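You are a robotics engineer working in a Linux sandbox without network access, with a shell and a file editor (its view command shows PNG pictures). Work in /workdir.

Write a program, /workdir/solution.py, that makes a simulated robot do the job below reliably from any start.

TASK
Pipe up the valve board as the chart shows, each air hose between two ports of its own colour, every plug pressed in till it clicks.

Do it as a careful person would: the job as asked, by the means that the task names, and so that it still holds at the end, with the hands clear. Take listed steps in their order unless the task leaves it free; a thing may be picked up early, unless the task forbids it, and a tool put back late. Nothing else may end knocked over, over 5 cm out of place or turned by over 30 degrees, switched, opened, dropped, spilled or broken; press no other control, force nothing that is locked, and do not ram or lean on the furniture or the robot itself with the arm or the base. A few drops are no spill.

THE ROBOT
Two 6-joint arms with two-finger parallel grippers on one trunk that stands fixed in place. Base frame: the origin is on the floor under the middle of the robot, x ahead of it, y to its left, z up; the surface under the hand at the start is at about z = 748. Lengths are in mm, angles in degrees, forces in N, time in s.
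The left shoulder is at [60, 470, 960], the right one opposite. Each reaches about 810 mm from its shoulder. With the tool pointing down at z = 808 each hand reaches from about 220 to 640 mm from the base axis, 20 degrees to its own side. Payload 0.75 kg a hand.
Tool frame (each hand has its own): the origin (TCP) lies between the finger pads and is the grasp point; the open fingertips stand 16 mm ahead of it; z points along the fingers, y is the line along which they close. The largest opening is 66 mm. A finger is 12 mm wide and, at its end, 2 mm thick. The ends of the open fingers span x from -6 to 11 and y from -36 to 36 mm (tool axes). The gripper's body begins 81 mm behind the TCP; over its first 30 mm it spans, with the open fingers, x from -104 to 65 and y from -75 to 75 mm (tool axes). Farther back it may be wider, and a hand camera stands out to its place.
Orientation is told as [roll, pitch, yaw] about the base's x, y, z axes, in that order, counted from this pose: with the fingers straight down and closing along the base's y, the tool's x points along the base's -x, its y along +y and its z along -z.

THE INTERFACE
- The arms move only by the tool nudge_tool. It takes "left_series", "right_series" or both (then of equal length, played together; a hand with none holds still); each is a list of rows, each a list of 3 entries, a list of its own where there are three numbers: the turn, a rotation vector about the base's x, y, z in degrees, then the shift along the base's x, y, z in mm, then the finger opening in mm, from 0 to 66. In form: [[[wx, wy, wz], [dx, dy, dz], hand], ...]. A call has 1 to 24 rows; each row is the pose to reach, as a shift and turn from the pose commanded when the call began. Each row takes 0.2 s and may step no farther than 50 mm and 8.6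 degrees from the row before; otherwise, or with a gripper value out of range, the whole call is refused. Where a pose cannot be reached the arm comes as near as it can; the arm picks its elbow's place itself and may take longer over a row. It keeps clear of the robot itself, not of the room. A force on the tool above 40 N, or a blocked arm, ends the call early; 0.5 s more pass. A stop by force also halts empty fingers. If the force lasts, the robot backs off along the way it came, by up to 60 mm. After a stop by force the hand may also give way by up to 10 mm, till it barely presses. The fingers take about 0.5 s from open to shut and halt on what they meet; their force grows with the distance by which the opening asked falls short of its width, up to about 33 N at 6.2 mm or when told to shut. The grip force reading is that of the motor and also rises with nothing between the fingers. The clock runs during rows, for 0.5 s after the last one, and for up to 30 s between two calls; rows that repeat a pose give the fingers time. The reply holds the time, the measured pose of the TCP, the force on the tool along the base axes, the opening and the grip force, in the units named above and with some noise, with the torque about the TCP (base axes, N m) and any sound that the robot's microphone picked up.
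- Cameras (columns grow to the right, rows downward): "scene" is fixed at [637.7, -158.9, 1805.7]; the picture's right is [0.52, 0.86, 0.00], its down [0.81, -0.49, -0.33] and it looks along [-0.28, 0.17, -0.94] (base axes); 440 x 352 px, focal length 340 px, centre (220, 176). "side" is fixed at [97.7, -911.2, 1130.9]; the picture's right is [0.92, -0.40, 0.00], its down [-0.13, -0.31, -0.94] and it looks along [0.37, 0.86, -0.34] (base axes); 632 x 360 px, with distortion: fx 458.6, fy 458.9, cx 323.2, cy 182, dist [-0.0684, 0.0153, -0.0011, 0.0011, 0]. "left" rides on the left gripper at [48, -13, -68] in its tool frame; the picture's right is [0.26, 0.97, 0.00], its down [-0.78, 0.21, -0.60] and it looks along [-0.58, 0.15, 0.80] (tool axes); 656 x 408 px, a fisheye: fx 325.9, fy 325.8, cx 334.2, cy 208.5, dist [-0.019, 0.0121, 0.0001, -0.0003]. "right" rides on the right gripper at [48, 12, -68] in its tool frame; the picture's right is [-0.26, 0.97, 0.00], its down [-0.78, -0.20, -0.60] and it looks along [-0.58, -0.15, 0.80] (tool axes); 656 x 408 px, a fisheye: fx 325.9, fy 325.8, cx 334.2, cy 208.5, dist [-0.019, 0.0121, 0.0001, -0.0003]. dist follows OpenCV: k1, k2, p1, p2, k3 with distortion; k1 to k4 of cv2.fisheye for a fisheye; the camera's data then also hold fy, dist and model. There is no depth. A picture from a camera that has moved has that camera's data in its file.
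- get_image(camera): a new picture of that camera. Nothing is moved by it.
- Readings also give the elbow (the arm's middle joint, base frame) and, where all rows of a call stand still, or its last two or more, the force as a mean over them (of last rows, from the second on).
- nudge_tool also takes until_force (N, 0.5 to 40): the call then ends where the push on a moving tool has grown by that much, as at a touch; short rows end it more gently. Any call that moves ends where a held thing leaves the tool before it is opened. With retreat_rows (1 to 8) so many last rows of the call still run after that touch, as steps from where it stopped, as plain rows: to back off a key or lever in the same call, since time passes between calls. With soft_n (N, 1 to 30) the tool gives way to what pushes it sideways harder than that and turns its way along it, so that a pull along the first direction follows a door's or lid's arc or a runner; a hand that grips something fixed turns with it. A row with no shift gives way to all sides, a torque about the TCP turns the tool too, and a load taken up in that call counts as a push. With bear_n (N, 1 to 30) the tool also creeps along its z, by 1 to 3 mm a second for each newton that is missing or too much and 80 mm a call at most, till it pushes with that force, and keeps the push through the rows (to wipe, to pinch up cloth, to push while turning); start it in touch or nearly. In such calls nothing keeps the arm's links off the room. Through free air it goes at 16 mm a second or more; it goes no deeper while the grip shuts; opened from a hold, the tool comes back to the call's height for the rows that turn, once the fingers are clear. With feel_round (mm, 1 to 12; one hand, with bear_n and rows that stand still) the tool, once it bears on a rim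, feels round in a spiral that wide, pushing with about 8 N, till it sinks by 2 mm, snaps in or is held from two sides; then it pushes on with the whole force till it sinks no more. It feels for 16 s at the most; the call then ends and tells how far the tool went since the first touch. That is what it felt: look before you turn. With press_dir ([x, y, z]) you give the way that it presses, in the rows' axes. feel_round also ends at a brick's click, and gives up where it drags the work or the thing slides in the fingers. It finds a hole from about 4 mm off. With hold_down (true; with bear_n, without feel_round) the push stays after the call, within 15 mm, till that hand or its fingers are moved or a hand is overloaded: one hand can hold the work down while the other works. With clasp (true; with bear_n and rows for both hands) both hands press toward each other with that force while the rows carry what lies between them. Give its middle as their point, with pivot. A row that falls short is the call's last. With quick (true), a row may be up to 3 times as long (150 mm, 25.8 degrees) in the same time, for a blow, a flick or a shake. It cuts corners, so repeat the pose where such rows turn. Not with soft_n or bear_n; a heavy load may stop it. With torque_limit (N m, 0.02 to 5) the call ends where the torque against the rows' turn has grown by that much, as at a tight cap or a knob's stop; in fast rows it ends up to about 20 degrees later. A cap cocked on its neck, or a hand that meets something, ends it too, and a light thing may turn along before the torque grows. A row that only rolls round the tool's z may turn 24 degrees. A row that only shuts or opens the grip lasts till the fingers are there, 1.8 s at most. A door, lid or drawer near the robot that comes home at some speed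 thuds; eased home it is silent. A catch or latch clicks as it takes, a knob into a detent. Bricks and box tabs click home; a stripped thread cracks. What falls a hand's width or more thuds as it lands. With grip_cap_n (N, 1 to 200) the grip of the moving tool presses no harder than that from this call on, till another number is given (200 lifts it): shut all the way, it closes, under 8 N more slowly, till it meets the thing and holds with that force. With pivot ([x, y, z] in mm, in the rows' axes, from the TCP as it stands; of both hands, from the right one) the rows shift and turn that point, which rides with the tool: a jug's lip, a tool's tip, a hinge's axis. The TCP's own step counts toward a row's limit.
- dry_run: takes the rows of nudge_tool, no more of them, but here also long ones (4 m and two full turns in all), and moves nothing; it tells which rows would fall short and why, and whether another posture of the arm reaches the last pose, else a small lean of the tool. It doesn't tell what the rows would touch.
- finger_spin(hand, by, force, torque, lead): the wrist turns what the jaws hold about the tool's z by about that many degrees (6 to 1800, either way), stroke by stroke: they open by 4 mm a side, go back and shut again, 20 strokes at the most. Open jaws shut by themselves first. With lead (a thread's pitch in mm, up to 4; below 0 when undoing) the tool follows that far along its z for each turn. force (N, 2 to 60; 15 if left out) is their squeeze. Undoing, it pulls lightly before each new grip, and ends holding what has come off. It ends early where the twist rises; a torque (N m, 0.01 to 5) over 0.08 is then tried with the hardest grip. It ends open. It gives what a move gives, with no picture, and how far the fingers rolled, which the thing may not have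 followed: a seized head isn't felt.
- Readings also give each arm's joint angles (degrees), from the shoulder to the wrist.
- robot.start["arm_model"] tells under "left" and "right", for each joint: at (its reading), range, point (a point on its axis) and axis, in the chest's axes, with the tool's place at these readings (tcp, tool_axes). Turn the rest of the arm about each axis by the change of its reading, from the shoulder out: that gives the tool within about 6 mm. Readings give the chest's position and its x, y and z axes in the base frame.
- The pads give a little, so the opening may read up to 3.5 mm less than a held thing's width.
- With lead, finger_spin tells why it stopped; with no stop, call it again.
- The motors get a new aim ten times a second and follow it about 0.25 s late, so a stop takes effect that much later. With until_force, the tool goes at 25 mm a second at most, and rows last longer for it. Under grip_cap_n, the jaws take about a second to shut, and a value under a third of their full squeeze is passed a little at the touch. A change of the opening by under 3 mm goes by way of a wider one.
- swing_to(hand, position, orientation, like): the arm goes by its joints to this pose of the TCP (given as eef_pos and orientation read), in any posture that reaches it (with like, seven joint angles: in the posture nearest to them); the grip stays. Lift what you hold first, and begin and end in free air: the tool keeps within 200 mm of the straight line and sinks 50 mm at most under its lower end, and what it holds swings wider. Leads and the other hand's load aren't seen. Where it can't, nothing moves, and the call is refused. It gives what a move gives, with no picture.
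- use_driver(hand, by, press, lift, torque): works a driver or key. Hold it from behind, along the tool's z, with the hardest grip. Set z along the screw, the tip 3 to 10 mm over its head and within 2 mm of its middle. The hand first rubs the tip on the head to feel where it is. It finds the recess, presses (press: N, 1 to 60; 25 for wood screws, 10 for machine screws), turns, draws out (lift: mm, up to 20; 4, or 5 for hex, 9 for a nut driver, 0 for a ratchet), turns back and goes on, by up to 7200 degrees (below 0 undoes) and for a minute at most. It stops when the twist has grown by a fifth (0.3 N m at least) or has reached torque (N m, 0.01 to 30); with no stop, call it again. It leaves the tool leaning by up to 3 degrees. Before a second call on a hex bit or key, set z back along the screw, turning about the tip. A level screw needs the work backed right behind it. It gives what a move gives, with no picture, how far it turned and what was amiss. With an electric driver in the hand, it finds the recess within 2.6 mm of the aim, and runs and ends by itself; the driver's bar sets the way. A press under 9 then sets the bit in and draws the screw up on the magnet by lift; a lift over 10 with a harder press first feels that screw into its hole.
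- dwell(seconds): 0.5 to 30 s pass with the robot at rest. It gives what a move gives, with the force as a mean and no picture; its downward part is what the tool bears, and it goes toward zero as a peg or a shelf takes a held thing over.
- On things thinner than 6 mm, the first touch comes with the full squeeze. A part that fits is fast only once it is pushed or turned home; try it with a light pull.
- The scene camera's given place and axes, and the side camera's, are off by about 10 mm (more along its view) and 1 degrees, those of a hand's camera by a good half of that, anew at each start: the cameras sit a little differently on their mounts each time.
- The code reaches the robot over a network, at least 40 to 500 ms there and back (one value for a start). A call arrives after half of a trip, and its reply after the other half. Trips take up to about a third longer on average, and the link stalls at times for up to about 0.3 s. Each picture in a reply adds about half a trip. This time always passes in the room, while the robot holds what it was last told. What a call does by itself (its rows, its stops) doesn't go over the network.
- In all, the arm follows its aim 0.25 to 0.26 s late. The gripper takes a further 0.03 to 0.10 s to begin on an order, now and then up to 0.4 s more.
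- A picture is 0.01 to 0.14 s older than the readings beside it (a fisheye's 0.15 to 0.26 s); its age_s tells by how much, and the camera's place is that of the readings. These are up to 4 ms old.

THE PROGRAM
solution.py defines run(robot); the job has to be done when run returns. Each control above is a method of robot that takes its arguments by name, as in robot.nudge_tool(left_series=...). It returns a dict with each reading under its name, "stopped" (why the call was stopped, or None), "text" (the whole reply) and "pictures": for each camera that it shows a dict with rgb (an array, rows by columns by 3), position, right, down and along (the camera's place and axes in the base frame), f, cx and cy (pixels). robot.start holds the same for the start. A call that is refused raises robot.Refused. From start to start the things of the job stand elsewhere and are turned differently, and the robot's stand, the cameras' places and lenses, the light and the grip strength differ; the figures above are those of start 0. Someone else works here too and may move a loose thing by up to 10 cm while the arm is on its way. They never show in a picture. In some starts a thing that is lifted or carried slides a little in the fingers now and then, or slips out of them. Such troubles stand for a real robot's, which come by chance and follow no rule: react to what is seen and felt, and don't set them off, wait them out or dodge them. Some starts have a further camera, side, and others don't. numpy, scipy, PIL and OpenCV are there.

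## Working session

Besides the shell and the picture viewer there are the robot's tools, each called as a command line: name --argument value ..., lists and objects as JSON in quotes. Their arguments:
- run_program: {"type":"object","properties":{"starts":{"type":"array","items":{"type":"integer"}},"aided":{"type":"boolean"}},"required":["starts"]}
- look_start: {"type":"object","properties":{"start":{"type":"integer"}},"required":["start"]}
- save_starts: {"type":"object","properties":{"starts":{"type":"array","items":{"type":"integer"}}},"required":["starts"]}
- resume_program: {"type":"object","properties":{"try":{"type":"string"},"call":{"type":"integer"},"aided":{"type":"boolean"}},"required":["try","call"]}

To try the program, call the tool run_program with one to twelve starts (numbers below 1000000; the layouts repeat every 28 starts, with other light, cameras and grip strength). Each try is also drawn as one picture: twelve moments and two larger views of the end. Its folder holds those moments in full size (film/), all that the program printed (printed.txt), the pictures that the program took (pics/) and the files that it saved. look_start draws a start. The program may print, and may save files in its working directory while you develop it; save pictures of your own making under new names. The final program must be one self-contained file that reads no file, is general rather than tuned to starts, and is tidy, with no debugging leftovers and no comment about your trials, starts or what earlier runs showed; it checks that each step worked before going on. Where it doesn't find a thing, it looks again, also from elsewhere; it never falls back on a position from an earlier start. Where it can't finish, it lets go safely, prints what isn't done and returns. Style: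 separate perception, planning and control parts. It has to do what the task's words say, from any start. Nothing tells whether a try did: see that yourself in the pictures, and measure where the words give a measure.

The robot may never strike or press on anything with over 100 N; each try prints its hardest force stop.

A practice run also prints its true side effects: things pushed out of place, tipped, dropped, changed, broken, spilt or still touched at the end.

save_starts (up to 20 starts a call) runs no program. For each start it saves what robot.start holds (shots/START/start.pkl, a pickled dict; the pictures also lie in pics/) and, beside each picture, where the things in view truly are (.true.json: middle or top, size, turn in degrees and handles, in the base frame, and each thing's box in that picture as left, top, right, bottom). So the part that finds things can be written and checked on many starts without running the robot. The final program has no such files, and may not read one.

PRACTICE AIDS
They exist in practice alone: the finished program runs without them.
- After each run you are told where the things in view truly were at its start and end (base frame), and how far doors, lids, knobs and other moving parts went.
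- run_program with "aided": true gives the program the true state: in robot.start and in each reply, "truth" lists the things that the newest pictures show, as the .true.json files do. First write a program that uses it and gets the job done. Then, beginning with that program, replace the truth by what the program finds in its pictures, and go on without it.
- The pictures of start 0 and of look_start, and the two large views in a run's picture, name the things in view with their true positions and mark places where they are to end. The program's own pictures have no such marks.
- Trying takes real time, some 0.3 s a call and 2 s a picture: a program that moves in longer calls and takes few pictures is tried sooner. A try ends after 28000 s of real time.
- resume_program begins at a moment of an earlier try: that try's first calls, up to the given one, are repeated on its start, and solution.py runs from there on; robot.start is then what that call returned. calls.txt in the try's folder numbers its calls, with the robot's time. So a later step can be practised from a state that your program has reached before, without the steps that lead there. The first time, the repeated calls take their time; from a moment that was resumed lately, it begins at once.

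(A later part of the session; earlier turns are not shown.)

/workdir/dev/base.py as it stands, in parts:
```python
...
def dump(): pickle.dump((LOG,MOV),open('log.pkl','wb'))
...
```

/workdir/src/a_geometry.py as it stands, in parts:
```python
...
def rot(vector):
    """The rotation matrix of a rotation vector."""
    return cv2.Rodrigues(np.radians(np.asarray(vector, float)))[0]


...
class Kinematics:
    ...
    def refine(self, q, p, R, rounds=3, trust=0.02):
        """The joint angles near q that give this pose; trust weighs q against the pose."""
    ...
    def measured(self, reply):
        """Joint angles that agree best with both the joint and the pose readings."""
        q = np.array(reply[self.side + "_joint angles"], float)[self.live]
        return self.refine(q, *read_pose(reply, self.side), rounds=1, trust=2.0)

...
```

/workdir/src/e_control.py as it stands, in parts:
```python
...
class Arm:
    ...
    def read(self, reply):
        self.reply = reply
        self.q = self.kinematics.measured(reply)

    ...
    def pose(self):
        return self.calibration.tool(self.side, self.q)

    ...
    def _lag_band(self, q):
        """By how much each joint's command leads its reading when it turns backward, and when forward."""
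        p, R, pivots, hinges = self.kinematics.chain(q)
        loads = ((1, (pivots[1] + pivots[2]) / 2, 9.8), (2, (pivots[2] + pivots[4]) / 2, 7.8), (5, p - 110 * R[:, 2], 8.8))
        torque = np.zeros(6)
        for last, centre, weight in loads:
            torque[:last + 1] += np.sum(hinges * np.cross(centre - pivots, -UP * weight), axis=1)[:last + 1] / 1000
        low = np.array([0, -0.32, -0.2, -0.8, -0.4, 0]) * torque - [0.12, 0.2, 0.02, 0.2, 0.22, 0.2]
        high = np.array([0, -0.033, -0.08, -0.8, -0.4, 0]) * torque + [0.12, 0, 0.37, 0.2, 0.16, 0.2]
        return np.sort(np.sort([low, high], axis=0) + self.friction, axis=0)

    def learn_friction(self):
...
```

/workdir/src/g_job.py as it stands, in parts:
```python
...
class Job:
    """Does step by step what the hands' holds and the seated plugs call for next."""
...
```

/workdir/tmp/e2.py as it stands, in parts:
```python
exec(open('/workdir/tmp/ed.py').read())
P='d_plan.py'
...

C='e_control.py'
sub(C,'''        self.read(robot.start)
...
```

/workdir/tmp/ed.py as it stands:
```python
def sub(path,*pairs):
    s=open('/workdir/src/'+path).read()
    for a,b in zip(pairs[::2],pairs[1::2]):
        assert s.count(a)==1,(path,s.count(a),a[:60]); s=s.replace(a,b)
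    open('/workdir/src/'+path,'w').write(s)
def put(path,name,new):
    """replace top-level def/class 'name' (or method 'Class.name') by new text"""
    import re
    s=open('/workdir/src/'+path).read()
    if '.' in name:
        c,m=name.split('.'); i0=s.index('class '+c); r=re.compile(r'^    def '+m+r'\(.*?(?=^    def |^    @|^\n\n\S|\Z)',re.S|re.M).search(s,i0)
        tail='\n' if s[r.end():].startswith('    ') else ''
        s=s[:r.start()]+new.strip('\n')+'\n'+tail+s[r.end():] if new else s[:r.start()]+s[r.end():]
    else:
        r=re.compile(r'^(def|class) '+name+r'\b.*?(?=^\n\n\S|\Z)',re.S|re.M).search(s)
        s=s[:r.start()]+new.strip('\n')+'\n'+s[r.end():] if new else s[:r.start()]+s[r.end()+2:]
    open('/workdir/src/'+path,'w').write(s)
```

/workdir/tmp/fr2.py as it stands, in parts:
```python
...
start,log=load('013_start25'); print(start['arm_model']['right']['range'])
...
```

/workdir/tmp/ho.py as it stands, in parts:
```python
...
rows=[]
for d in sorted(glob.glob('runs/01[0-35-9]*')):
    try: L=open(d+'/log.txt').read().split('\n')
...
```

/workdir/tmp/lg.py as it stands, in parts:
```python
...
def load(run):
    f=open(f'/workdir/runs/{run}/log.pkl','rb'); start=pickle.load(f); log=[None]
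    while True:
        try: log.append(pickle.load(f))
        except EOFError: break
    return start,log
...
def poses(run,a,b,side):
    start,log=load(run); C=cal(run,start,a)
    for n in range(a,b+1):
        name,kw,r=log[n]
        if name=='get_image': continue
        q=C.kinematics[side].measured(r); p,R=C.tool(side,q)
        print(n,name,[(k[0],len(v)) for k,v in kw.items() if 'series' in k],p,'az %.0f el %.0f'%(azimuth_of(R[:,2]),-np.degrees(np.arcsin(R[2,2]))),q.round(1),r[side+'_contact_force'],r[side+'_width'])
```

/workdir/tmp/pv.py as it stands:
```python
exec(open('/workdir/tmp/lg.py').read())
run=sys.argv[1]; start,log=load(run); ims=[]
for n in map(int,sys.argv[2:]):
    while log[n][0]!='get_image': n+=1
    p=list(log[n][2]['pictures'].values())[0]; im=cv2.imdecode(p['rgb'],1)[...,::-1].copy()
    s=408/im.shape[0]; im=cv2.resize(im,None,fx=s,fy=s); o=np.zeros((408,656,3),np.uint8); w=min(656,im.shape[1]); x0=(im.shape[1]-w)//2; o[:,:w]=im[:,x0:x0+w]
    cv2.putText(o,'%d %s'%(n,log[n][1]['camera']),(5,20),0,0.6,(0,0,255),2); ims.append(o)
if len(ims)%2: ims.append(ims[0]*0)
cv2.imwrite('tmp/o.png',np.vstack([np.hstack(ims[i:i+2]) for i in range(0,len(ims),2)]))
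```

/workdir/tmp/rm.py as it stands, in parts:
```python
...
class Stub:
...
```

View /workdir/tmp/o.png

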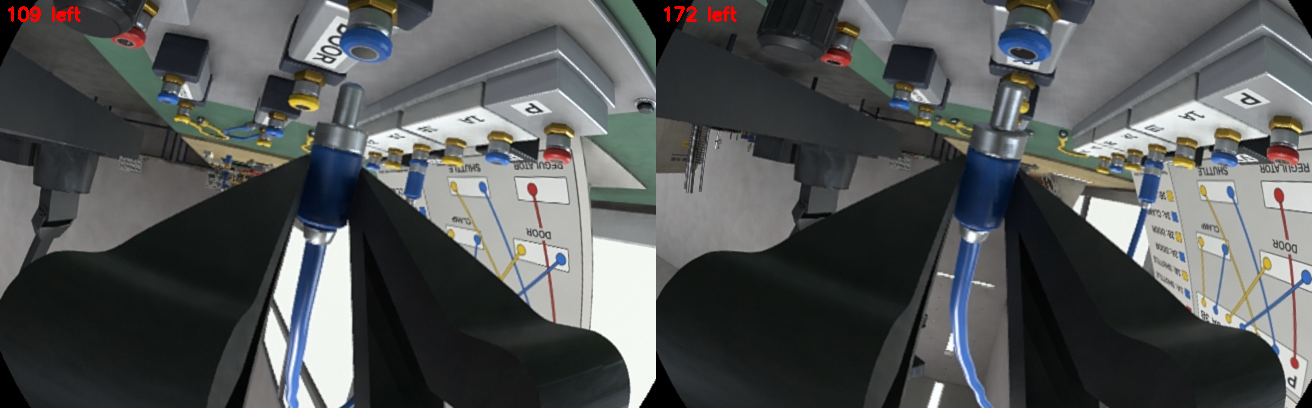

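```bash
cd /workdir && sed -i "s#glob.glob('runs/01\[0-35-9\]\*')#glob.glob('runs/'+sys.argv[1]+'*')#; s/^s=r\[r\[:,4\]<11.8\].*//" tmp/ho.py && python3 tmp/ho.py 015 | sed '/---/,$d'; grep -h "at plug" runs/015*/log.txt | sed 's/  */ /g' | awk '{printf "%s ", $0; if (NR%2==0) print ""}' | sed 's/at plug//g; s/\[[0-9]* [0-9]*s\]//g' | cut -c1-150 | head -24; W=170 tmp/L 015_start41 475 500 'lying|entry|choice' | head -14
```

```text
pick 44 mean [ 1.4 13.6 55.4 12.2] sd [1.4 1.8 3.8 0.6]
  z 9 11 2 w [12.2 12.3 12.4 12.5 12.6] x 0.4 2.0
  z 11 13 21 w [12.2 12.5 12.6 12.7 12.8] x 1.9 0.9
  z 13 20 21 w [10.6 11.1 12.2 12.5 12.6] x 1.1 1.6
take 51 mean [ 4.2 10.6 54.7 12.2] sd [1.5 1.5 1.6 0.5]
  z 7 9 7 w [10.8 11.4 12.2 12.5 12.6] x 4.9 0.8
  z 9 11 21 w [11.1 12.1 12.2 12.5 12.9] x 4.5 1.5
  z 11 13 18 w [11.5 12.  12.3 12.4 12.6] x 3.9 1.2
  z 13 20 5 w [11.  12.1 12.5 12.5 12.5] x 2.9 1.9
  [ 3.37 1.07 10.94] F [-12.1 3. 4.4] [-8.7 2.3 5.2]   [ 2.67 -0.05 14.94] F [12.1 -3. -7.5] [-5.1 1.8 6.1] 
  [ 3.75 0.67 10.82] F [-6.9 -2.6 4.9] [-11.8 -3. 6.4]   [ 2.21 1.12 12.83] F [-9.9 0.4 5.1] [-7.3 -1.7 7. ] 
  [ 2.32 -0.52 12.84] F [-11.7 -1.2 5.2] [-13.5 -0.8 5.4]   [ 1.69 -0.64 12.94] F [ 5.2 -1.9 -1.7] [-6.6 3.6 7.1] 
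  [-2.41 4.04 13.6 ] F [-5.1 3. 6.6] [-3.5 -0.7 13.6]   [ 2.82 1.8 13.62] F [-6.1 1. 6. ] [-6.8 -1.3 7. ] 
  [ 1.66 -1.12 12.35] F [-7.8 5.6 5.6] [-8.2 5.6 6.2]   [ 1.96 -0.69 13.17] F [-10.9 5.9 5.9] [-9.7 6. 5.1] 
  [ 2.75 0.39 13.24] F [-10.5 -0.5 4.6] [-10.9 -1.7 5.9]   [ 1.91 0.1 13.44] F [-11.5 1.3 4.7] [-14.2 2.2 7.4] 
  [-0.19 -0.75 15.85] F [-5.7 5.8 6.9] [-3. 5.1 6.5]   [ 1.16 0.88 15.57] F [-17.9 9.3 4.6] [-21.4 9.9 3.9] 
  [ 2.09 -0.54 12.63] F [-8.6 5.1 6.2] [-6.4 3. 5.9]   [ 3.46 -1.29 12.3 ] F [-11.5 6.2 5.1] [-9.4 5.6 6.1] 
  [ 2.21 1.9 11.29] F [-6.4 1. 4.4] [-8. 1.2 5.7]   [ 2.04 0.39 12.05] F [0.9 0. 3.3] [-12.8 0. 5.4] 
  [ 1.64 -0.78 13.38] F [-6.9 3.8 3.9] [-4.1 0. 4.1]   [ 2.02 -1.15 14.6 ] F [-11.4 3.4 5.4] [-20.3 6.8 5.8] 
  [ 1.16 0.75 13.18] F [-6. 6.4 5.4] [-4. 5.5 6.8]   [ 0.47 2.23 12.92] F [-9.1 4. 4.4] [0.4 0.7 4.8] 
  [ 2.52 -0.49 12.31] F [-5.9 4.3 4.9] [-7.7 2.9 4.3]   [ 3.15 0. 10.75] F [-10.7 -0.7 5. ] [-11.1 -1.1 5.6] 
  [ 3.02 0.67 11.6 ] F [0.1 1.1 4. ] [6. 1.3 3.9]   [ 3.6 0.68 11.79] F [-16.1 -0.6 4.7] [-18.7 -1. 6.2] 
  [ 2.41 -0.01 12.57] F [-7.4 -0.4 6.1] [-7.8 -1.2 6.7]   [ 1.16 0.43 14.9 ] F [ 3.2 -0.8 3.2] [-21. 4.8 7.2] 
  [-1.88 0.81 14.95] F [-6.2 6.7 6.4] [-2. 3.4 4.5]   [ 1.87 1.95 12.93] F [-7.5 -1.4 5.6] [-6.3 -1.1 6. ] 
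  [ 2.16 -0.53 12.21] F [-9.3 6. 6.1] [-9.4 6.1 6.1]   [ 3.17 -0.41 12.99] F [ 1.4 -0.5 -7.7] [-14.5 5.6 5.5] 
  [ 3.31 0.82 12. ] F [-9.7 2.2 5.3] [-9.7 1. 5.9]   [ 2.3 -0.46 11.86] F [-10.4 -1.3 5. ] [-7.5 -1.8 6.4] 
  [ 0.05 -0.63 16.51] F [-17.2 6.1 3.9] [-23.2 8.2 5.1]   [ 3.33 -0.46 12.7 ] F [-9. 6.6 5.3] [-6.7 3.3 6.1] 
  [ 1.23 -1.45 14.36] F [-21.1 6.8 4.6] [-19.2 8. 5.6]   [-0.11 -0.43 15.56] F [-22.7 8.2 4.8] [-25.3 7. 5.8] 
  [ 1.01 -0.26 13.32] F [-14.2 6.6 4.7] [-14.7 6.2 6.5]   [ 1.87 1.29 11.69] F [-7.5 -0.4 5.2] [-8.5 1. 5.8] 
  [ 0.86 0.37 13.58] F [-6.4 -1.3 5.8] [-7.8 -0.9 6.9]   [ 0.12 0.46 12.78] F [-9.1 -0.2 6.6] [-9.7 -2.7 8.5] 
  [ 0.12 1.92 14.5 ] F [-7.1 7.6 5.1] [-7.6 7.9 9.8]   [-1.31 2.88 15.11] F [-8.6 6.3 4.2] [-7.1 3.2 14.3] 
[476 993s] sight [378.18 -28. 1034.32] [-0.24 -0.06 -0.97] moved [0.88 -0.15 -0.05] score 0.71 0 truth ([-0.1, 2.6, -1.6], 14)
[477 996s] reach miss [0.6 -0.5 -0.02] [0.6 -0.5 -0.02] [0.04 -0.39 -0.17 0.1 0.21 -0.16]
[479 997s] sight [378.49 -28.54 1034.16] [-0.23 -0.07 -0.97] moved [0.31 -0.54 -0.16] score 0.67 0 truth ([-0.4, 3.2, -1.4], 14)
[480 999s] closed 12.3 31.4
[481 999s] hold [4.25 -0.04 11.32] [54.59 -0.75] tip [27.07 -0.26 27.54] score 0.56 w 12.3
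[482 1004s] awkward left 1B 3.1 2.8 True
[482 1004s] awkward right SHUTTLE B 0.4 0.5 True
[482 1004s] entry [(3.0), (0.1), (-1.3), (-2.0), (-2.7)]
[482 1004s] SEAT left 1B -80
[482 1004s] goal left [-16. 129. 70.] az -80 el 35 q [33. 45. 75. 68. 39. -96.]
[482 1004s] goal right [-203. -53. 150.] az 25 el 55 q [57. -2. 122. -29. 33. 57.]
[485 1014s] hold [4.22 -0.05 11.55] [56.15 -1.43] tip [27.47 -0.43 27.14] score 0.57 w 12.3
[485 1014s] hover 1B -80 ports ['1B'] local [-0.38 -0.2 -0.03] q [39.05 59.87 49.53 55.91 39.84 -77.4]
[488 1019s] reach miss [-0.34 0.29 -4.71] [-0.1 1.48 -9.92] [0.03 -0.36 -0.15 0.1 0.2 -0.13]
```

```bash
cd /workdir && W=150 tmp/L 015_start41 488 530 'lying|entry|choice' | head -32;  python3 - <<'E'
exec(open('/workdir/tmp/lg.py').read())
poses('015_start41',483,493,'left')
E
python3 tmp/pv.py 015_start41 485 496
```

```text
[488 1019s] reach miss [-0.34 0.29 -4.71] [-0.1 1.48 -9.92] [0.03 -0.36 -0.15 0.1 0.2 -0.13]
[489 1022s] try -1.7 0.0 tip [-0.39 -0.07 -2.76]
[490 1023s] push 4 tip [-0.36 0.08 -5.8] F [-5.0, 5.0, 9.4] w 12.3 ['snap']
[491 1024s] push 7 tip [-0.22 -0.23 -7.39] F [-14.6, 11.2, 13.6] w 12.3 ['snap']
[492 1025s] TEXT ['heard: snap']
[492 1025s] push 10 tip [-0.4 0.5 -11.71] F [-10.1, 9.6, 14.7] w 12.3 ['snap']
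[493 1026s] push 14 tip [-0.05 -0.4 -12.06] F [1.7, 1.2, 20.0] w 12.3 ['snap']
[494 1028s] push 2 tip [-0.14 -0.7 -12.15] F [-5.9, 4.3, -6.1] w 12.3 ['snap']
[498 1036s] entry [(0.0), (-0.7)]
[498 1036s] SEAT right SHUTTLE B 10
[498 1036s] goal right [-228. -79. 69.] az 10 el 35 q [71. 12. 138. -90. 44. 142.]
[501 1042s] hold [2.68 0.34 12.03] [63.39 2.19] tip [27.7 0.82 24.57] score 0.57 w 12.3
[501 1042s] hover SHUTTLE B 10 ports ['P', '1A', 'SHUTTLE A', 'SHUTTLE B'] local [-0.61 -0.13 0.2] q [67.84 16.49 135.72 -95.69 43.26 146.75]
[503 1045s] hold [2.74 0.5 12.] [62.58 1.31] tip [27.59 0.8 24.9] score 0.44 w 12.3
[503 1045s] hover SHUTTLE B 10 ports ['P', '1A', 'SHUTTLE A', 'SHUTTLE B'] local [-0.23 0.06 0.62] q [70.57 21.32 137.09 -103.49 53.46 156.88]
[506 1050s] reach miss [0.5 0.18 1.34] [0.19 0.06 -0.55] [-0.2 -0.23 -0.17 0.01 -0.05 0.02]
[507 1051s] try -1.7 0.0 tip [0.65 0.28 -0.71]
[508 1052s] push 4 tip [0.87 0.74 -0.88] F [-1.9, -2.9, 9.9] w 12.3 ['snap']
[509 1054s] push 7 tip [0.74 0.57 -0.98] F [2.2, 6.7, 10.2] w 12.3 ['snap']
[512 1057s] reach miss [-0.23 0.37 0.39] [0.11 0.43 -0.79] [-0.2 -0.23 -0.17 0. -0.09 0.02]
[513 1058s] try -3.7 0.0 tip [-0.08 0.08 -1.53]
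[514 1060s] push 4 tip [0.03 0.51 -3.13] F [0.9, 0.6, 6.4] w 12.3 ['snap']
[515 1061s] push 7 tip [-0.22 0.51 -5.79] F [1.4, 1.5, 9.2] w 12.3 ['snap']
[516 1062s] push 10 tip [0.52 0.37 -8.37] F [-6.8, -3.8, 12.5] w 12.3 ['snap']
[517 1063s] push 12 tip [0.49 0.51 -10.21] F [3.5, 0.6, 12.7] w 12.3 ['snap']
[518 1065s] TEXT ['heard: snap']
[518 1065s] push 15 tip [-0.64 0.34 -12.8] F [5.4, 1.4, 13.0] w 12.3 ['snap']
[519 1066s] push 17 tip [-0.13 0.62 -13.24] F [-7.3, -2.5, 21.7] w 12.3 ['snap']
[520 1067s] push 2 tip [0.14 0.53 -12.53] F [-0.5, 5.2, -7.5] w 12.3 ['snap']
[525 1077s] TROUBLE something holds the right arm back
483 nudge_tool [('l', 19), ('r', 19)] [517.12  22.88 867.43] az -80 el 35 [ 33.4  44.8  75.   67.8  39.8 -95.7] [-14.5, 8.0, 4.3] 12.3
484 nudge_tool [('l', 13)] [531.99 -54.85 845.19] az -80 el 35 [ 39.1  59.9  49.5  55.9  39.8 -77.4] [-19.1, 15.9, 3.7] 12.3
486 nudge_tool [('l', 2)] [531.66 -53.35 842.81] az -80 el 34 [ 38.8  59.3  52.2  61.   38.3 -83.2] [20.3, -17.8, -8.6] 12.3
487 nudge_tool [('l', 2)] [530.67 -52.15 833.  ] az -79 el 34 [ 38.8  59.9  52.9  62.6  37.6 -84.5] [-9.3, 8.4, 6.5] 12.3
488 nudge_tool [('l', 3)] [531.42 -54.54 848.02] az -80 el 33 [ 38.8  59.   52.1  61.2  38.5 -82.9] [-0.4, 0.1, -7.6] 12.3
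489 nudge_tool [('l', 8)] [530.99 -52.99 832.31] az -80 el 34 [ 38.8  60.3  52.2  62.1  37.9 -84.2] [-16.5, 14.4, 8.4] 12.3
490 nudge_tool [('l', 2)] [531.06 -52.96 829.29] az -80 el 34 [ 38.8  60.6  52.2  62.   37.7 -84. ] [-5.0, 5.0, 9.4] 12.3
491 nudge_tool [('l', 2)] [531.13 -53.15 827.68] az -80 el 34 [ 38.8  60.8  52.2  62.6  37.5 -84.7] [-14.6, 11.2, 13.6] 12.3
492 nudge_tool [('l', 2)] [531.29 -53.45 823.4 ] az -80 el 34 [ 38.9  61.4  51.6  62.1  37.6 -84. ] [-10.1, 9.6, 14.7] 12.3
493 nudge_tool [('l', 1)] [531.53 -54.04 822.99] az -80 el 33 [ 38.8  61.6  51.7  63.2  37.5 -85.1] [1.7, 1.2, 20.0] 12.3
```

View /workdir/tmp/o.png

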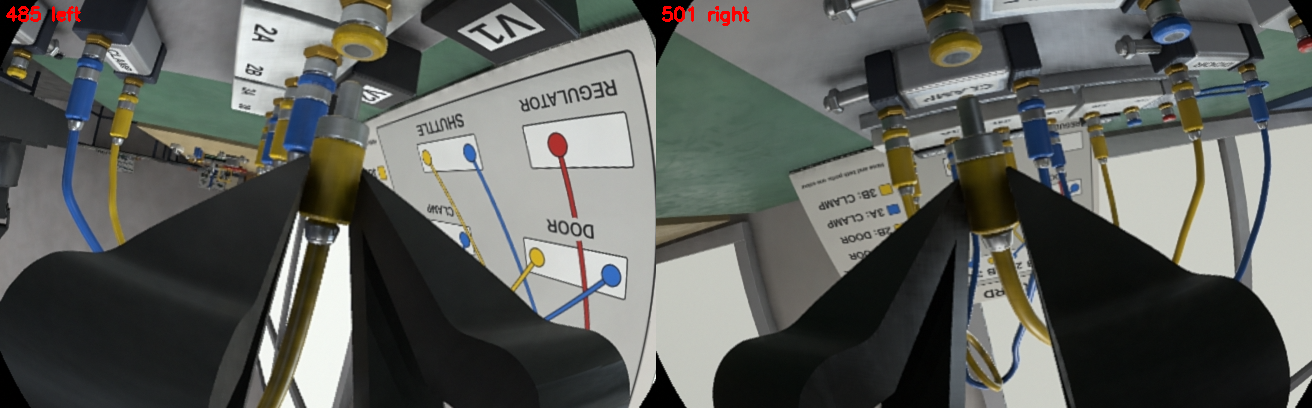

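```bash
cd /workdir && cat > tmp/rs.py <<'E'
import re,glob,sys,numpy as np
for b in sys.argv[1:]:
    A=[];T=[]
    for d in sorted(glob.glob('runs/'+b+'*')):
        L=open(d+'/log.txt').read().split('\n')
        for i,l in enumerate(L):
            m=re.search(r'reach miss \[(.*?)\] \[(.*?)\]',l)
            if m: A.append(np.r_[np.array(m[1].split(),float),np.array(m[2].split(),float),'try' in L[i+1]])
    A=np.array(A)
    for k in (0,1):
        a=A[A[:,6]==k]; n1=np.linalg.norm(a[:,:3],axis=1); n2=np.linalg.norm(a[:,3:6],axis=1)
        print(b,'enter' if k else 'other',len(a),'first',np.percentile(n1,[50,90,98]).round(1),'z',a[:,2].mean().round(1),a[:,2].std().round(1),'final',np.percentile(n2,[50,90,98]).round(1),'xy',np.percentile(np.linalg.norm(a[:,3:5],axis=1),[50,90,98]).round(1))
E
python3 tmp/rs.py 012 013 015; cat tmp/fr2.py | head -50
```

```text
012 other 120 first [1.4 2.6 6.9] z -0.1 1.3 final [1.1 2.  5.3] xy [0.8 1.5 2.7]
012 enter 123 first [1.3 3.1 6.6] z -0.5 1.8 final [1.1 2.7 6.4] xy [0.6 1.4 2.7]
013 other 173 first [1.3 2.5 6.5] z -0.0 1.8 final [1.1 1.7 2.8] xy [0.8 1.4 1.7]
013 enter 192 first [1.5 5.2 6.7] z -0.5 2.1 final [1.3 2.9 4.1] xy [0.8 1.8 2.3]
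015 other 110 first [1.4 2.7 4.6] z -0.2 1.4 final [1.1 2.3 4.2] xy [0.8 1.3 2.3]
015 enter 96 first [1.7 2.9 3.8] z 0.7 1.5 final [1.4 4.3 8.4] xy [0.9 1.8 2.2]
exec(open('/workdir/tmp/rm.py').read())
D=pickle.load(open('tmp/fr.pkl','rb'))
start,log=load('013_start25'); print(start['arm_model']['right']['range'])
from collections import defaultdict
G=defaultdict(list)
for run,side,n,q,lag,dc,dq,low,high in D: G[run,side].append((lag,dc,dq,low,high,q))
tot=defaultdict(list)
for k,v in G.items():
    lag,dc,dq,low,high,q=map(np.array,zip(*v)); s=''
    for j in range(5):
        for sg,edge in ((-1,low),(1,high)):
            m=(sg*dq[:,j]>0.7)&(sg*dc[:,j]>0.05); r=(lag-edge)[m,j]; med=np.median(r); s+=' %5.2f'%med; tot[j,sg].append((med,np.median(abs(r-med))*1.48,np.median(edge[m,j])))
        s+=' |'
    if k[0].startswith('013'): print(k[0][9:].rjust(2),k[1][0],s)
for k,v in tot.items(): v=np.array(v); print(k,'edge %.2f mean %.2f sd between %.2f within %.2f'%(v[:,2].mean(),v[:,0].mean(),v[:,0].std(),v[:,1].mean()))
print(max(d[3][2] for d in D), [(d[0],d[2],d[3][2].round(1),d[4][2].round(1)) for d in D if d[3][2]>131][:14])
```

```bash
cd /workdir && cat tmp/fr.py
```

```text
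exec(open('/workdir/tmp/rm.py').read())
out=[]
for run in sorted(glob.glob('runs/01[23]_start*')):
    run=os.path.basename(run); start,log=load(run); job=Job(Stub(start)); txt=open(f'runs/{run}/log.txt').read()
    contact=set(int(n) for n in re.findall(r'\[(\d+) \d+s\]\s+(?:push|try|at plug|closed)',txt))
    cmd={}; qprev={}
    for n in range(1,len(log)):
        name,kw,r=log[n]
        if name=='get_image': continue
        for side,arm in job.arms.items():
            K=arm.kinematics; q=K.measured(r)
            if name=='swing_to' and kw['hand']==side:
                R=Rotation.from_euler('xyz',kw['orientation'],degrees=True).as_matrix()@np.diag([-1.,1,-1]); cmd[side]=K.refine(q,np.array(kw['position']),R,trust=0.001)
            elif side+'_series' in kw and side in cmd:
                p0,R0=K.pose(cmd[side]); c=cmd[side]; cs=[c]
                for w,d,_ in kw[side+'_series'][-8:][::-1][:8]: pass
                rows=kw[side+'_series']; w,d,_=rows[-1]; c=K.refine(q,p0+d,rot(np.array(w))@R0,rounds=4,trust=0.001)
                k=len(rows)-1
                while k>=0 and np.allclose(rows[k][1],d) and np.allclose(rows[k][0],w): k-=1
                cb=K.refine(c,p0+rows[k][1],rot(np.array(rows[k][0]))@R0,rounds=4,trust=0.001) if k>=0 else cmd[side]
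                low,high=arm._lag_band(q)
                if not r['stopped'] and n not in contact and q[4]>25: out.append((run,side,n,q,c-q,c-cb,q-qprev[side],low,high))
                cmd[side]=c
            qprev[side]=q
pickle.dump(out,open('tmp/fr.pkl','wb')); print(len(out))
```

```bash
cd /workdir && cat > tmp/fr.py <<'E'
exec(open('/workdir/tmp/rm.py').read())
out=[]
for run in sorted(glob.glob('runs/01[35]_start*')):
    run=os.path.basename(run); start,log=load(run); job=Job(Stub(start)); txt=open(f'runs/{run}/log.txt').read()
    contact=set(int(n) for n in re.findall(r'\[(\d+) \d+s\]\s+(?:push|try|at plug|closed)',txt))
    cmd={}; qprev={}; last={}
    for n in range(1,len(log)):
        name,kw,r=log[n]
        if name=='get_image': continue
        for side,arm in job.arms.items():
            K=arm.kinematics; q=K.measured(r)
            if name=='swing_to' and kw['hand']==side:
                R=Rotation.from_euler('xyz',kw['orientation'],degrees=True).as_matrix()@np.diag([-1.,1,-1]); cmd[side]=K.refine(q,np.array(kw['position']),R,trust=0.001)
            elif side+'_series' in kw and side in cmd:
                p0,R0=K.pose(cmd[side]); c=cmd[side]
                rows=kw[side+'_series']; w,d,_=rows[-1]; c=K.refine(q,p0+d,rot(np.array(w))@R0,rounds=4,trust=0.001)
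                k=len(rows)-1
                while k>=0 and np.allclose(rows[k][1],d) and np.allclose(rows[k][0],w): k-=1
                cb=K.refine(c,p0+rows[k][1],rot(np.array(rows[k][0]))@R0,rounds=4,trust=0.001) if k>=0 else cmd[side]
                low,high=arm._lag_band(q); low=low+[0,0.2,0,0,0,0]
                if not r['stopped'] and n not in contact and q[4]>25 and len(rows)<24: out.append(dict(run=run,side=side,n=n,q=q,lag=c-q,dc=c-cb,tot=c-cmd[side],dq=q-qprev[side],low=low,high=high,rows=k+2,hold=len(rows)-k-2))
                cmd[side]=c
            qprev[side]=q
pickle.dump(out,open('tmp/fr.pkl','wb')); print(len(out))
E
python3 tmp/fr.py; cat > tmp/fr2.py <<'E'
import pickle,numpy as np
D=pickle.load(open('tmp/fr.pkl','rb')); A={k:np.array([d[k] for d in D]) for k in D[0]}
key=np.array([d['run']+d['side'] for d in D])
for j in (0,1,2,4):
  for sg,edge in ((-1,'low'),(1,'high')):
    r=(A['lag']-A[edge])[:,j]; s='j%d %+d '%(j,sg)
    for lo,hi in ((0.08,0.3),(0.3,0.8),(0.8,2),(2,6),(6,200)):
        m=(sg*A['dq'][:,j]>lo)&(sg*A['dq'][:,j]<=hi)&(sg*A['dc'][:,j]>0.03)
        meds={k:np.median(r[m&(key==k)]) for k in set(key[m])}; w=r[m]-np.array([meds[k] for k in key[m]])
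        s+='| %4d %5.2f sd %.2f in %.2f '%(m.sum(),np.median(r[m]),1.48*np.median(abs(r[m]-np.median(r[m]))),1.48*np.median(abs(w)))
    print(s)
j=1
for sg,edge in ((-1,'low'),(1,'high')):
  r=(A['lag']-A[edge])[:,j]; m=(sg*A['dq'][:,j]>0.08)&(sg*A['dc'][:,j]>0.03)
  for name,v,bins in (('last step',abs(A['dc'][:,j]),(0,.2,.5,1,2,4,20)),('hold',A['hold'],(0,1,2,3,20)),('edge',abs(A[edge][:,j]),(0,.15,.25,1.5,2,2.5,3,5))):
    print(sg,name,*['%s: %d %.2f/%.2f'%(lo,k.sum(),np.median(r[k]),r[k].std()) for lo,hi in zip(bins,bins[1:]) for k in [m&(v>=lo)&(v<hi)] if k.sum()>5],sep=' | ')
E
python3 tmp/fr2.py
```

```text
6591
j0 -1 |  147 -0.04 sd 0.11 in 0.10 |  120  0.00 sd 0.11 in 0.08 |  101 -0.04 sd 0.15 in 0.09 |  777 -0.03 sd 0.11 in 0.10 | 1575 -0.06 sd 0.16 in 0.16 
j0 +1 |  137  0.05 sd 0.11 in 0.08 |   83  0.05 sd 0.09 in 0.06 |  169  0.05 sd 0.11 in 0.09 |  450  0.04 sd 0.11 in 0.10 | 1662  0.04 sd 0.15 in 0.14 
j1 -1 |   55 -0.16 sd 0.22 in 0.07 |  100 -0.08 sd 0.19 in 0.11 |  189 -0.07 sd 0.24 in 0.17 |  584 -0.13 sd 0.23 in 0.20 | 1642 -0.36 sd 0.30 in 0.29 
j1 +1 |   96  0.07 sd 0.17 in 0.09 |  147  0.04 sd 0.21 in 0.13 |  311  0.02 sd 0.17 in 0.13 |  485  0.04 sd 0.17 in 0.14 | 2126  0.04 sd 0.20 in 0.19 
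j2 -1 |  134 -0.16 sd 0.21 in 0.17 |  178 -0.15 sd 0.28 in 0.23 |  145 -0.07 sd 0.26 in 0.16 |  268 -0.07 sd 0.26 in 0.22 | 1808 -0.06 sd 0.32 in 0.29 
j2 +1 |   88  0.10 sd 0.18 in 0.09 |  210 -0.04 sd 0.20 in 0.14 |  233 -0.08 sd 0.29 in 0.21 |  500 -0.04 sd 0.25 in 0.22 | 1975  0.01 sd 0.25 in 0.24 
j4 -1 |   91 -0.04 sd 0.14 in 0.09 |  121  0.07 sd 0.20 in 0.11 |  216  0.09 sd 0.22 in 0.16 |  589  0.03 sd 0.26 in 0.24 | 1685  0.02 sd 0.23 in 0.22 
j4 +1 |   88  0.03 sd 0.16 in 0.08 |  154  0.01 sd 0.21 in 0.15 |  437  0.00 sd 0.22 in 0.17 |  641  0.04 sd 0.24 in 0.22 | 1498  0.11 sd 0.23 in 0.22 
-1 | last step | 0: 283 -0.14/0.47 | 0.2: 459 -0.17/0.29 | 0.5: 440 -0.23/0.47 | 1: 786 -0.33/0.50 | 2: 578 -0.31/0.46 | 4: 24 -0.47/0.21
-1 | hold | 0: 2240 -0.27/0.47 | 1: 116 -0.21/0.32 | 2: 208 -0.13/0.25 | 3: 6 -0.40/0.46
-1 | edge | 0.25: 912 -0.52/0.41 | 1.5: 599 -0.28/0.46 | 2: 381 -0.14/0.21 | 2.5: 486 -0.03/0.33 | 3: 191 0.04/0.68
1 | last step | 0: 452 0.02/0.23 | 0.2: 676 0.03/0.33 | 0.5: 854 0.05/0.36 | 1: 887 0.04/0.37 | 2: 286 0.06/0.59 | 4: 10 0.16/0.68
1 | hold | 0: 1668 0.06/0.37 | 1: 603 0.03/0.29 | 2: 880 0.01/0.41 | 3: 14 0.04/0.28
1 | edge | 0: 357 0.15/0.28 | 0.15: 1307 0.06/0.29 | 0.25: 1501 -0.01/0.44
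```

```bash
cd /workdir && cat > tmp/fr3.py <<'E'
import pickle,numpy as np
D=pickle.load(open('tmp/fr.pkl','rb')); A={k:np.array([d[k] for d in D]) for k in D[0]}
key=np.array([d['run']+d['side'] for d in D])
# recover torques from the old band
mid=(A['low']+A['high'])/2
T={1:mid[:,1]/-(0.353/2),2:(mid[:,2]-0.175)/-0.14,3:mid[:,3]/-0.8,4:(mid[:,4]+0.03)/-0.4,0:0*mid[:,0],5:0*mid[:,0]}
def rob(X,y):
    w=np.ones(len(y))
    for _ in range(10):
        b=np.linalg.lstsq(X*w[:,None],y*w,rcond=None)[0]; r=y-X@b; w=1/np.sqrt(1+(r/0.3)**2)
    return b,r
for j in range(6):
  for sg,edge in ((-1,'low'),(1,'high')):
    mv=(sg*A['dq'][:,j]>0.08)&(sg*A['dc'][:,j]>0.03); s='j%d %+d'%(j,sg)
    for name,m in (('small',mv&(abs(A['dq']).max(1)<15)),('big',mv&(abs(A['dq']).max(1)>=15))):
        X=np.c_[np.ones(m.sum()),T[j][m]]; b,r=rob(X,A['lag'][m,j]); r0=(A['lag']-A[edge])[m,j]
        f=lambda r:'%.2f/%.2f'%(np.median(abs(r))*1.48,np.percentile(abs(r),95))
        s+=' | %s n%d b %s old %s new %s'%(name,m.sum(),b.round(3),f(r0),f(r))
        if name=='small':
            for g in (0.15,0.3):
                e=r.copy(); bias={}
                for i,k in enumerate(key[m]): e[i]=r[i]-bias.get(k,0); bias[k]=bias.get(k,0)+g*np.clip(e[i],-.5,.5)
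                s+=' ema '+f(e)
    print(s)
print(np.percentile(T[1],[2,50,98]),np.percentile(T[2],[2,50,98]))
E
python3 tmp/fr3.py
```

```text
j0 -1 | small n720 b [-0.156  0.   ] old 0.11/0.31 new 0.11/0.31 ema 0.11/0.30 ema 0.11/0.32 | big n2000 b [-0.173  0.   ] old 0.16/0.48 new 0.15/0.46
j0 +1 | small n592 b [0.176 0.   ] old 0.12/0.29 new 0.11/0.27 ema 0.10/0.27 ema 0.11/0.29 | big n1909 b [0.162 0.   ] old 0.15/0.38 new 0.15/0.36
j1 -1 | small n893 b [-0.662 -0.248] old 0.25/0.62 new 0.20/0.55 ema 0.17/0.45 ema 0.18/0.46 | big n1677 b [-0.73  -0.237] old 0.55/0.81 new 0.19/0.44
j1 +1 | small n822 b [ 0.316 -0.069] old 0.19/0.51 new 0.19/0.51 ema 0.15/0.37 ema 0.15/0.38 | big n2343 b [ 0.24  -0.063] old 0.20/0.55 new 0.19/0.53
j2 -1 | small n729 b [-0.304 -0.15 ] old 0.32/0.67 new 0.27/0.64 ema 0.26/0.62 ema 0.26/0.65 | big n1804 b [-0.403 -0.113] old 0.31/0.97 new 0.30/0.97
j2 +1 | small n916 b [ 0.271 -0.053] old 0.26/0.72 new 0.25/0.71 ema 0.25/0.66 ema 0.25/0.67 | big n2090 b [ 0.119 -0.013] old 0.24/0.56 new 0.24/0.56
j3 -1 | small n804 b [-0.187 -0.527] old 0.30/0.74 new 0.29/0.74 ema 0.30/0.75 ema 0.31/0.75 | big n1895 b [-0.182 -0.469] old 0.28/0.71 new 0.26/0.71
j3 +1 | small n806 b [ 0.178 -0.522] old 0.31/0.76 new 0.29/0.74 ema 0.30/0.75 ema 0.32/0.74 | big n2187 b [ 0.206 -0.628] old 0.26/0.65 new 0.26/0.65
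j4 -1 | small n660 b [-0.217 -0.297] old 0.23/0.58 new 0.23/0.60 ema 0.23/0.52 ema 0.24/0.53 | big n2042 b [-0.203 -0.302] old 0.24/0.49 new 0.23/0.50
j4 +1 | small n886 b [ 0.238 -0.241] old 0.23/0.60 new 0.22/0.54 ema 0.22/0.55 ema 0.23/0.61 | big n1932 b [ 0.222 -0.32 ] old 0.25/0.59 new 0.23/0.58
j5 -1 | small n838 b [-0.14  0.  ] old 0.35/0.89 new 0.35/0.85 ema 0.35/0.88 ema 0.34/0.89 | big n1972 b [-0.264  0.   ] old 0.35/0.81 new 0.33/0.80
j5 +1 | small n844 b [0.213 0.   ] old 0.34/0.85 new 0.34/0.86 ema 0.34/0.86 ema 0.36/0.85 | big n2123 b [0.229 0.   ] old 0.34/0.81 new 0.33/0.82
[ 1.79119307  7.02943191 10.22148007] [2.07416014 3.83689254 4.41318536]
```

```bash
cd /workdir && python3 - <<'E'
exec(open('/workdir/tmp/ed.py').read())
sub('e_control.py','''        low = np.array([0, -0.32, -0.2, -0.8, -0.4, 0]) * torque - [0.12, 0.2, 0.02, 0.2, 0.22, 0.2]
        high = np.array([0, -0.033, -0.08, -0.8, -0.4, 0]) * torque + [0.12, 0, 0.37, 0.2, 0.16, 0.2]
        return np.sort(np.sort([low, high], axis=0) + self.friction, axis=0)
''','''        sag = np.array([0, -0.155, -0.09, -0.54, -0.29, 0]) * torque - [0, 0.2, 0.055, 0, 0, 0]
        play = np.array([0, 0.09, 0.05, 0, 0, 0]) * np.abs(torque) + [0.16, 0.48, 0.275, 0.19, 0.22, 0.2]
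        return np.sort([sag - play, sag + play] + self.friction, axis=0)
'''.replace('play','half'))
exec(open('/workdir/tmp/lg.py').read())
poses('015_start41',520,530,'right')
E
W=150 tmp/L 015_start47 302 350 'entry|choice' | head -40;  W=150 tmp/L 015_start53 58 165 'entry|choice|lying' | head -40
```

```text
520 nudge_tool [('r', 1)] [ 323.31 -178.86  821.22] az 10 el 28 [  70.6   26.3  136.7 -106.2   53.9  162.3] [-0.5, 5.2, -7.5] 12.3
521 nudge_tool [('r', 3)] [ 323.67 -179.46  820.81] az 10 el 28 [  70.5   26.3  136.7 -106.2   53.9  162.3] [1.4, 5.4, -4.7] 22.5
522 nudge_tool [('r', 4)] [ 300.58 -183.22  826.26] az 9 el 27 [  75.2   24.7  138.7 -101.3   55.6  162.4] [2.9, 6.9, -9.2] 22.5
523 nudge_tool [('r', 4)] [ 283.88 -185.75  839.2 ] az 10 el 27 [ 78.6  21.3 140.6 -97.3  56.3 160.4] [2.4, 6.5, -10.3] 22.5
524 nudge_tool [('r', 21)] [ 336.35 -370.19 1018.02] az 39 el 69 [ 12.7 -24.  124.3  13.9  60.  -29.9] [1.9, 1.6, -4.8] 22.5
525 swing_to [] [ 336.42 -370.14 1018.49] az 39 el 69 [ 12.6 -24.1 124.3  14.   60.  -30. ] [3.6, 0.9, 0.7] 22.5
528 nudge_tool [('r', 2)] [ 301.18 -380.45 1039.58] az 40 el 70 [ 12.2 -31.4 125.2  13.3  67.3 -28.5] [7.9, 3.1, 2.6] 22.5
529 nudge_tool [('l', 13)] [ 300.26 -380.82 1039.2 ] az 40 el 70 [ 12.2 -31.5 125.3  13.3  67.5 -28.5] [6.9, 1.6, 1.5] 22.5
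530 nudge_tool [('l', 13)] [ 299.91 -381.11 1038.9 ] az 40 el 70 [ 12.1 -31.6 125.4  13.3  67.5 -28.5] [5.2, 2.0, 1.5] 22.5
[302 724s] choice -1.3 ('3A', 'CLAMP A') right [483.02 -475.33 751.06]
[302 724s] choice -1.2 ('3A', 'CLAMP A') right [497.39 -496.14 750.95]
[302 724s] choice 12.7 ('3A', 'CLAMP A') left [652.74 210.27 750.4]
[302 724s] LINK ('3A', 'CLAMP A') ('right', 'left') right [483.02 -475.33 751.06]
[304 730s] sight [484.43 -474.66 749.02] [-0.81 -0.58 0.05] moved [1.41 0.67 -2.04] score 0.67 0 truth ([-4.1, -0.1, -2.5], 93)
[305 733s] reach miss [-0.73 0.82 0.92] [-0.73 0.82 0.92] [-0.06 -0.1 -0.09 0.03 -0.09 -0.14]
[306 735s] at plug [3.02 0.67 11.6] F [0.1 1.1 4.] [6. 1.3 3.9]
[307 737s] closed 12.8 32.9
[308 737s] hold [2.67 0.69 12.75] [55.51 -0.5] tip [25.75 0.55 28.6] score 0.49 w 12.8
[310 742s] TEXT ['stopped in row 7 (right hand): the held thing left the tool; the commanded pose is now the measured one']
[312 745s] TROUBLE the right hand lost its hold
[327 774s] lying red [367.77 143.6 750.17] -69 score 0.65 2.5 0.42
[327 774s] lying red [325.68 126.86 750.67] -69 score 0.63 2.5 0.42
[327 774s] lying blue [638.21 218.5 752.63] -122 score 0.34 2.5 0.0
[348 834s] lying blue [498.5 -495.5 748.69] -151 score 0.75 8.5 0.0
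[348 834s] lying blue [483.99 -479.47 750.3] -142 score 0.71 7.5 0.0
[348 834s] lying yellow [323.49 -329.95 749.14] 70 score 0.64 2.5 0.0
[348 834s] lying yellow [366.31 -345.67 748.96] 69 score 0.62 2.5 0.0
[350 856s] choice -1.5 ('3A', 'CLAMP A') right [498.5 -495.5 748.69]
[350 856s] choice 7.5 ('3A', 'CLAMP A') right [483.99 -479.47 750.3]
[350 856s] choice 13.5 ('3A', 'CLAMP A') left [638.21 218.5 752.63]
[350 856s] LINK ('3A', 'CLAMP A') ('right', 'left') right [498.5 -495.5 748.69]
[58 135s] lying blue [460.19 -388.98 751.09] 95 score 0.76 17.0 0.68
[58 135s] lying yellow [575.28 -372.35 748.67] 64 score 0.72 17.0 0.5
[58 135s] lying yellow [374.38 -342.69 749.03] 91 score 0.72 17.0 0.0
[58 135s] lying blue [414.56 -388.02 749.53] 95 score 0.71 17.0 0.0
[58 135s] lying yellow [328.51 -342.5 748.99] 90 score 0.69 17.0 0.0
[58 135s] lying yellow [533.83 -358.94 747.07] 67 score 0.64 17.0 0.69
[60 150s] choice 0.2 ('2A', 'DOOR A') left [567.53 160.57 748.92]
[60 150s] choice 1.2 ('2A', 'DOOR A') left [609.88 143.66 749.13]
[60 150s] choice 1.5 ('2A', 'DOOR A') right [414.56 -388.02 749.53]
[60 150s] LINK ('2A', 'DOOR A') ('right', 'left') left [567.53 160.57 748.92]
[62 158s] sight [567.78 160.26 748.43] [-0.38 -0.92 -0.03] moved [0.25 -0.31 -0.49] score 0.76 0 truth ([-121.3, 36.0, -0.2], 96)
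[63 160s] reach miss [0.33 -0.59 -0.3] [0.33 -0.59 -0.3] [0. -0.07 -0.03 -0. 0.04 -0.01]
[64 161s] at plug [1.23 -1.45 14.36] F [-21.1 6.8 4.6] [-19.2 8. 5.6]
[65 163s] closed 12.2 32.9
[66 163s] hold [1.34 0.02 13.78] [55.72 -1.64] tip [24.47 -0.43 29.55] score 0.62 w 12.2
[67 165s] TROUBLE the left hand lost its hold
[70 167s] TEXT ['stopped in row 1 (left hand): the held thing left the tool; the commanded pose is now the measured one']
[88 200s] lying blue [426.83 167.78 750.01] -46 score 0.73 4.5 0.82
[88 200s] lying blue [610.1 143.71 749.17] -112 score 0.71 17.0 0.0
[88 200s] lying blue [566.89 161. 749.4] -111 score 0.71 17.0 0.0
[88 200s] lying yellow [472.72 170.68 748.78] -98 score 0.71 17.0 0.0
[88 200s] lying yellow [518.53 164.14 749.38] -99 score 0.71 17.0 0.0
[88 200s] lying blue [434.71 188.2 750.11] -19 score 0.71 5.5 0.82
[88 200s] lying red [278.08 137.69 749.87] -133 score 0.57 4.5 0.35
[88 200s] lying red [297.74 130.06 749.57] -103 score 0.56 4.5 0.71
[109 258s] lying blue [459.29 -389.12 751.2] 97 score 0.74 17.0 0.68
[109 258s] lying yellow [328.49 -342.47 748.69] 90 score 0.71 17.0 0.0
[109 258s] lying yellow [374.46 -342.66 748.77] 91 score 0.70 17.0 0.0
[109 258s] lying blue [414.14 -388.08 750.75] 93 score 0.70 17.0 0.37
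[109 258s] lying yellow [532.87 -359.32 749.66] 63 score 0.67 17.0 0.69
[109 258s] lying yellow [574.45 -372.43 748.31] 65 score 0.65 17.0 0.52
[111 281s] choice 1.3 ('2A', 'DOOR A') left [610.1 143.71 749.17]
[111 281s] choice 6.0 ('2A', 'DOOR A') right [414.14 -388.08 750.75]
[111 281s] choice 8.0 ('2A', 'DOOR A') left [566.89 161. 749.4]
[111 281s] LINK ('2A', 'DOOR A') ('right', 'left') left [610.1 143.71 749.17]
[113 288s] sight [610.34 143.44 748.65] [-0.37 -0.93 -0.03] moved [0.23 -0.27 -0.52] score 0.70 0 truth ([-164.0, 52.9, -0.4], 96)
[114 290s] reach miss [0.98 -0.89 -0.36] [0.98 -0.89 -0.36] [-0.02 -0.03 -0.03 -0.05 -0.07 -0.02]
[115 292s] at plug [-0.11 -0.43 15.56] F [-22.7 8.2 4.8] [-25.3 7. 5.8]
[116 294s] closed 10.8 32.5
[117 294s] hold [-0.52 -0.26 16.33] [56.02 -0.21] tip [22.7 -0.31 31.98] score 0.50 w 10.8
```

```bash
cd /workdir && python3 - <<'E'
exec(open('/workdir/tmp/lg.py').read())
start,log=load('015_start41')
print([ (n,log[n][2].get('time_s')) for n in range(521,526)])
print(np.array([np.r_[w,d] for w,d,_ in log[524][1]['right_series']]).round(0)[::2]); print(log[524][2]['text'][:100]); print(log[524][2]['right_eef_pos'],log[523][2]['right_eef_pos'])
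start,log=load('015_start39')
print([ (n,log[n][2].get('time_s')) for n in range(1159,1163)],log[1160][2]['left_eef_pos'],log[1161][2]['left_eef_pos'],log[1161][1]['left_series'][-3:])
E
tmp/S 015_start53 | grep -o "[0-9]* !! [^|]*"; W=150 tmp/L 015_start53 505 560 'entry|choice|lying' | head -40
```

```text
[(521, 1068.2), (522, 1069.8), (523, 1071.1), (524, 1076.3), (525, 1077.3)]
[[   0.   -0.   -0.   37.    8.   -9.]
 [  -4.    0.   -4.   55.  -12.   38.]
 [ -12.    5.  -11.   77.  -56.   52.]
 [ -19.   13.  -15.   86.  -96.   62.]
 [ -24.   23.  -15.   86. -130.   72.]
 [ -26.   32.  -12.   81. -154.   82.]
 [ -25.   40.   -6.   73. -169.   94.]
 [ -22.   44.    3.   66. -176.  111.]
 [ -18.   44.   14.   61. -176.  135.]
 [ -15.   39.   25.   58. -174.  164.]
 [ -14.   34.   32.   57. -172.  187.]]
time_s: 1076.3
left_eef_pos: [294.8, 386.4, 1036.6]
left_orientation: [0.7, -19.0, -40.5]
left_conta
[339.5, -364.6, 1021.6] [283.4, -196.2, 834.4]
[(1159, None), (1160, 2678.6), (1161, 2683.0), (1162, 2683.9)] [626.0, 145.4, 795.8] [517.7, 312.5, 1202.7] [[[-45.04407931007359, 37.27174515407995, -5.567504252297174], [-102.60063846398884, 153.02836765863879, 352.3457626233999], 0.0], [[-45.907559453131164, 37.997447981035414, -8.685354565458638], [-118.38875516613484, 166.22869431041534, 371.7583141310381], 0.0], [[-46.153268097294294, 38.23367562409517, -9.976452463288906], [-124.97806913491934, 171.6492165693263, 379.1653413161082], 0.0]]
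67 !! the left hand lost its hold 
540 !! (right hand): F 40 N  
[507 1104s] hold [2.94 0.07 11.01] [57.32 -1.67] tip [26.5 -0.37 26.13] score 0.49 w 11.1
[507 1104s] hover 1B -80 ports ['1B'] local [0.21 0.31 0.1] q [38.74 59.38 50.42 59.13 40.05 -78.19]
[509 1107s] reach miss [-0.61 -0.73 -0.09] [-0.34 -0.83 1.12] [-0.07 -0.1 -0.13 -0.06 0.05 0.15]
[510 1108s] try -1.7 0.0 tip [-0.5 -0.27 -1.76]
[511 1109s] push 4 tip [-0.37 -0.17 -5.99] F [-19.3, 15.5, 10.9] w 11.1 ['snap']
[512 1110s] push 7 tip [-0.48 -0.42 -7.71] F [7.3, -3.6, 13.3] w 11.0 ['snap']
[513 1112s] TEXT ['heard: snap']
[513 1112s] push 10 tip [-0.36 0.26 -11.01] F [-12.7, 10.8, 14.8] w 11.0 ['snap']
[514 1112s] push 14 tip [-0.13 -0.25 -12.53] F [8.1, -3.5, 18.6] w 11.1 ['snap']
[515 1114s] push 2 tip [-0.05 -0.12 -12.52] F [-10.9, 6.5, 0.2] w 11.0 ['snap']
[519 1122s] entry [(0.0), (-0.7), (-1.3)]
[519 1122s] SEAT right SHUTTLE B 0
[519 1122s] goal right [-248. -74. 68.] az 1 el 35 q [79. 15. 133. -78. 52. 142.]
[522 1128s] hold [1.59 0.35 11.76] [62.81 -1.06] tip [26.49 0.11 24.55] score 0.51 w 12.6
[522 1128s] hover SHUTTLE B 0 ports ['P', '1A', 'SHUTTLE A', 'SHUTTLE B'] local [-0.04 -0.07 -0.7] q [71.82 19.43 130.67 -85.99 48.47 144.5]
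[524 1131s] hold [1.65 0.16 11.5] [61.37 0.18] tip [26.23 0.2 24.92] score 0.32 w 12.6
[524 1131s] hover SHUTTLE B 0 ports ['P', '1A', 'SHUTTLE B'] local [0.11 -0.13 -0.83] q [74.53 24.32 131.29 -92.31 56.95 153.43]
[526 1134s] reach miss [1.71 0.54 -0.57] [1.19 0.26 -0.19] [-0. -0.13 -0.22 0.09 0.2 -0.02]
[527 1135s] try -1.7 0.0 tip [-0.05 0.82 -1.31]
[528 1136s] push 4 tip [0.09 0.8 -3.72] F [0.0, 4.3, 6.7] w 12.6 ['snap']
[529 1138s] push 7 tip [0.22 0.58 -6.45] F [0.3, -3.8, 10.5] w 12.6 ['snap']
[530 1139s] push 10 tip [-0.34 0.65 -7.95] F [-2.7, -0.1, 13.4] w 12.6 ['snap']
[531 1140s] push 12 tip [-0.55 0.09 -10.67] F [0.6, -0.9, 13.4] w 12.5 ['snap']
[532 1141s] TEXT ['heard: snap']
[532 1141s] push 15 tip [-0.21 0.16 -12.19] F [-4.8, -1.9, 18.1] w 12.5 ['snap']
[533 1142s] push 17 tip [0.25 0.41 -12.38] F [-3.1, 0.6, 22.1] w 12.5 ['snap']
[534 1143s] push 2 tip [-0.24 0.27 -11.86] F [1.0, 1.4, -11.5] w 12.5 ['snap']
[538 1149s] TEXT ['stopped in row 7 (right hand): the force on the tool passed its limit at 40 N (the readings are from after the stop); the commanded
[540 1152s] TROUBLE stopped in row 7 (right hand): the force on the tool passed its limit at 40 N (the readings are from after the stop); the commande
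[555 1175s] lying blue [426.98 168.2 750.] -46 score 0.74 4.5 0.82
[555 1175s] lying blue [435.23 187.91 749.38] -20 score 0.69 6.5 0.82
[555 1175s] lying red [297.37 128.39 746.85] -102 score 0.55 4.5 0.7
[555 1175s] lying red [278.28 138.18 749.32] -132 score 0.52 4.5 0.35
```

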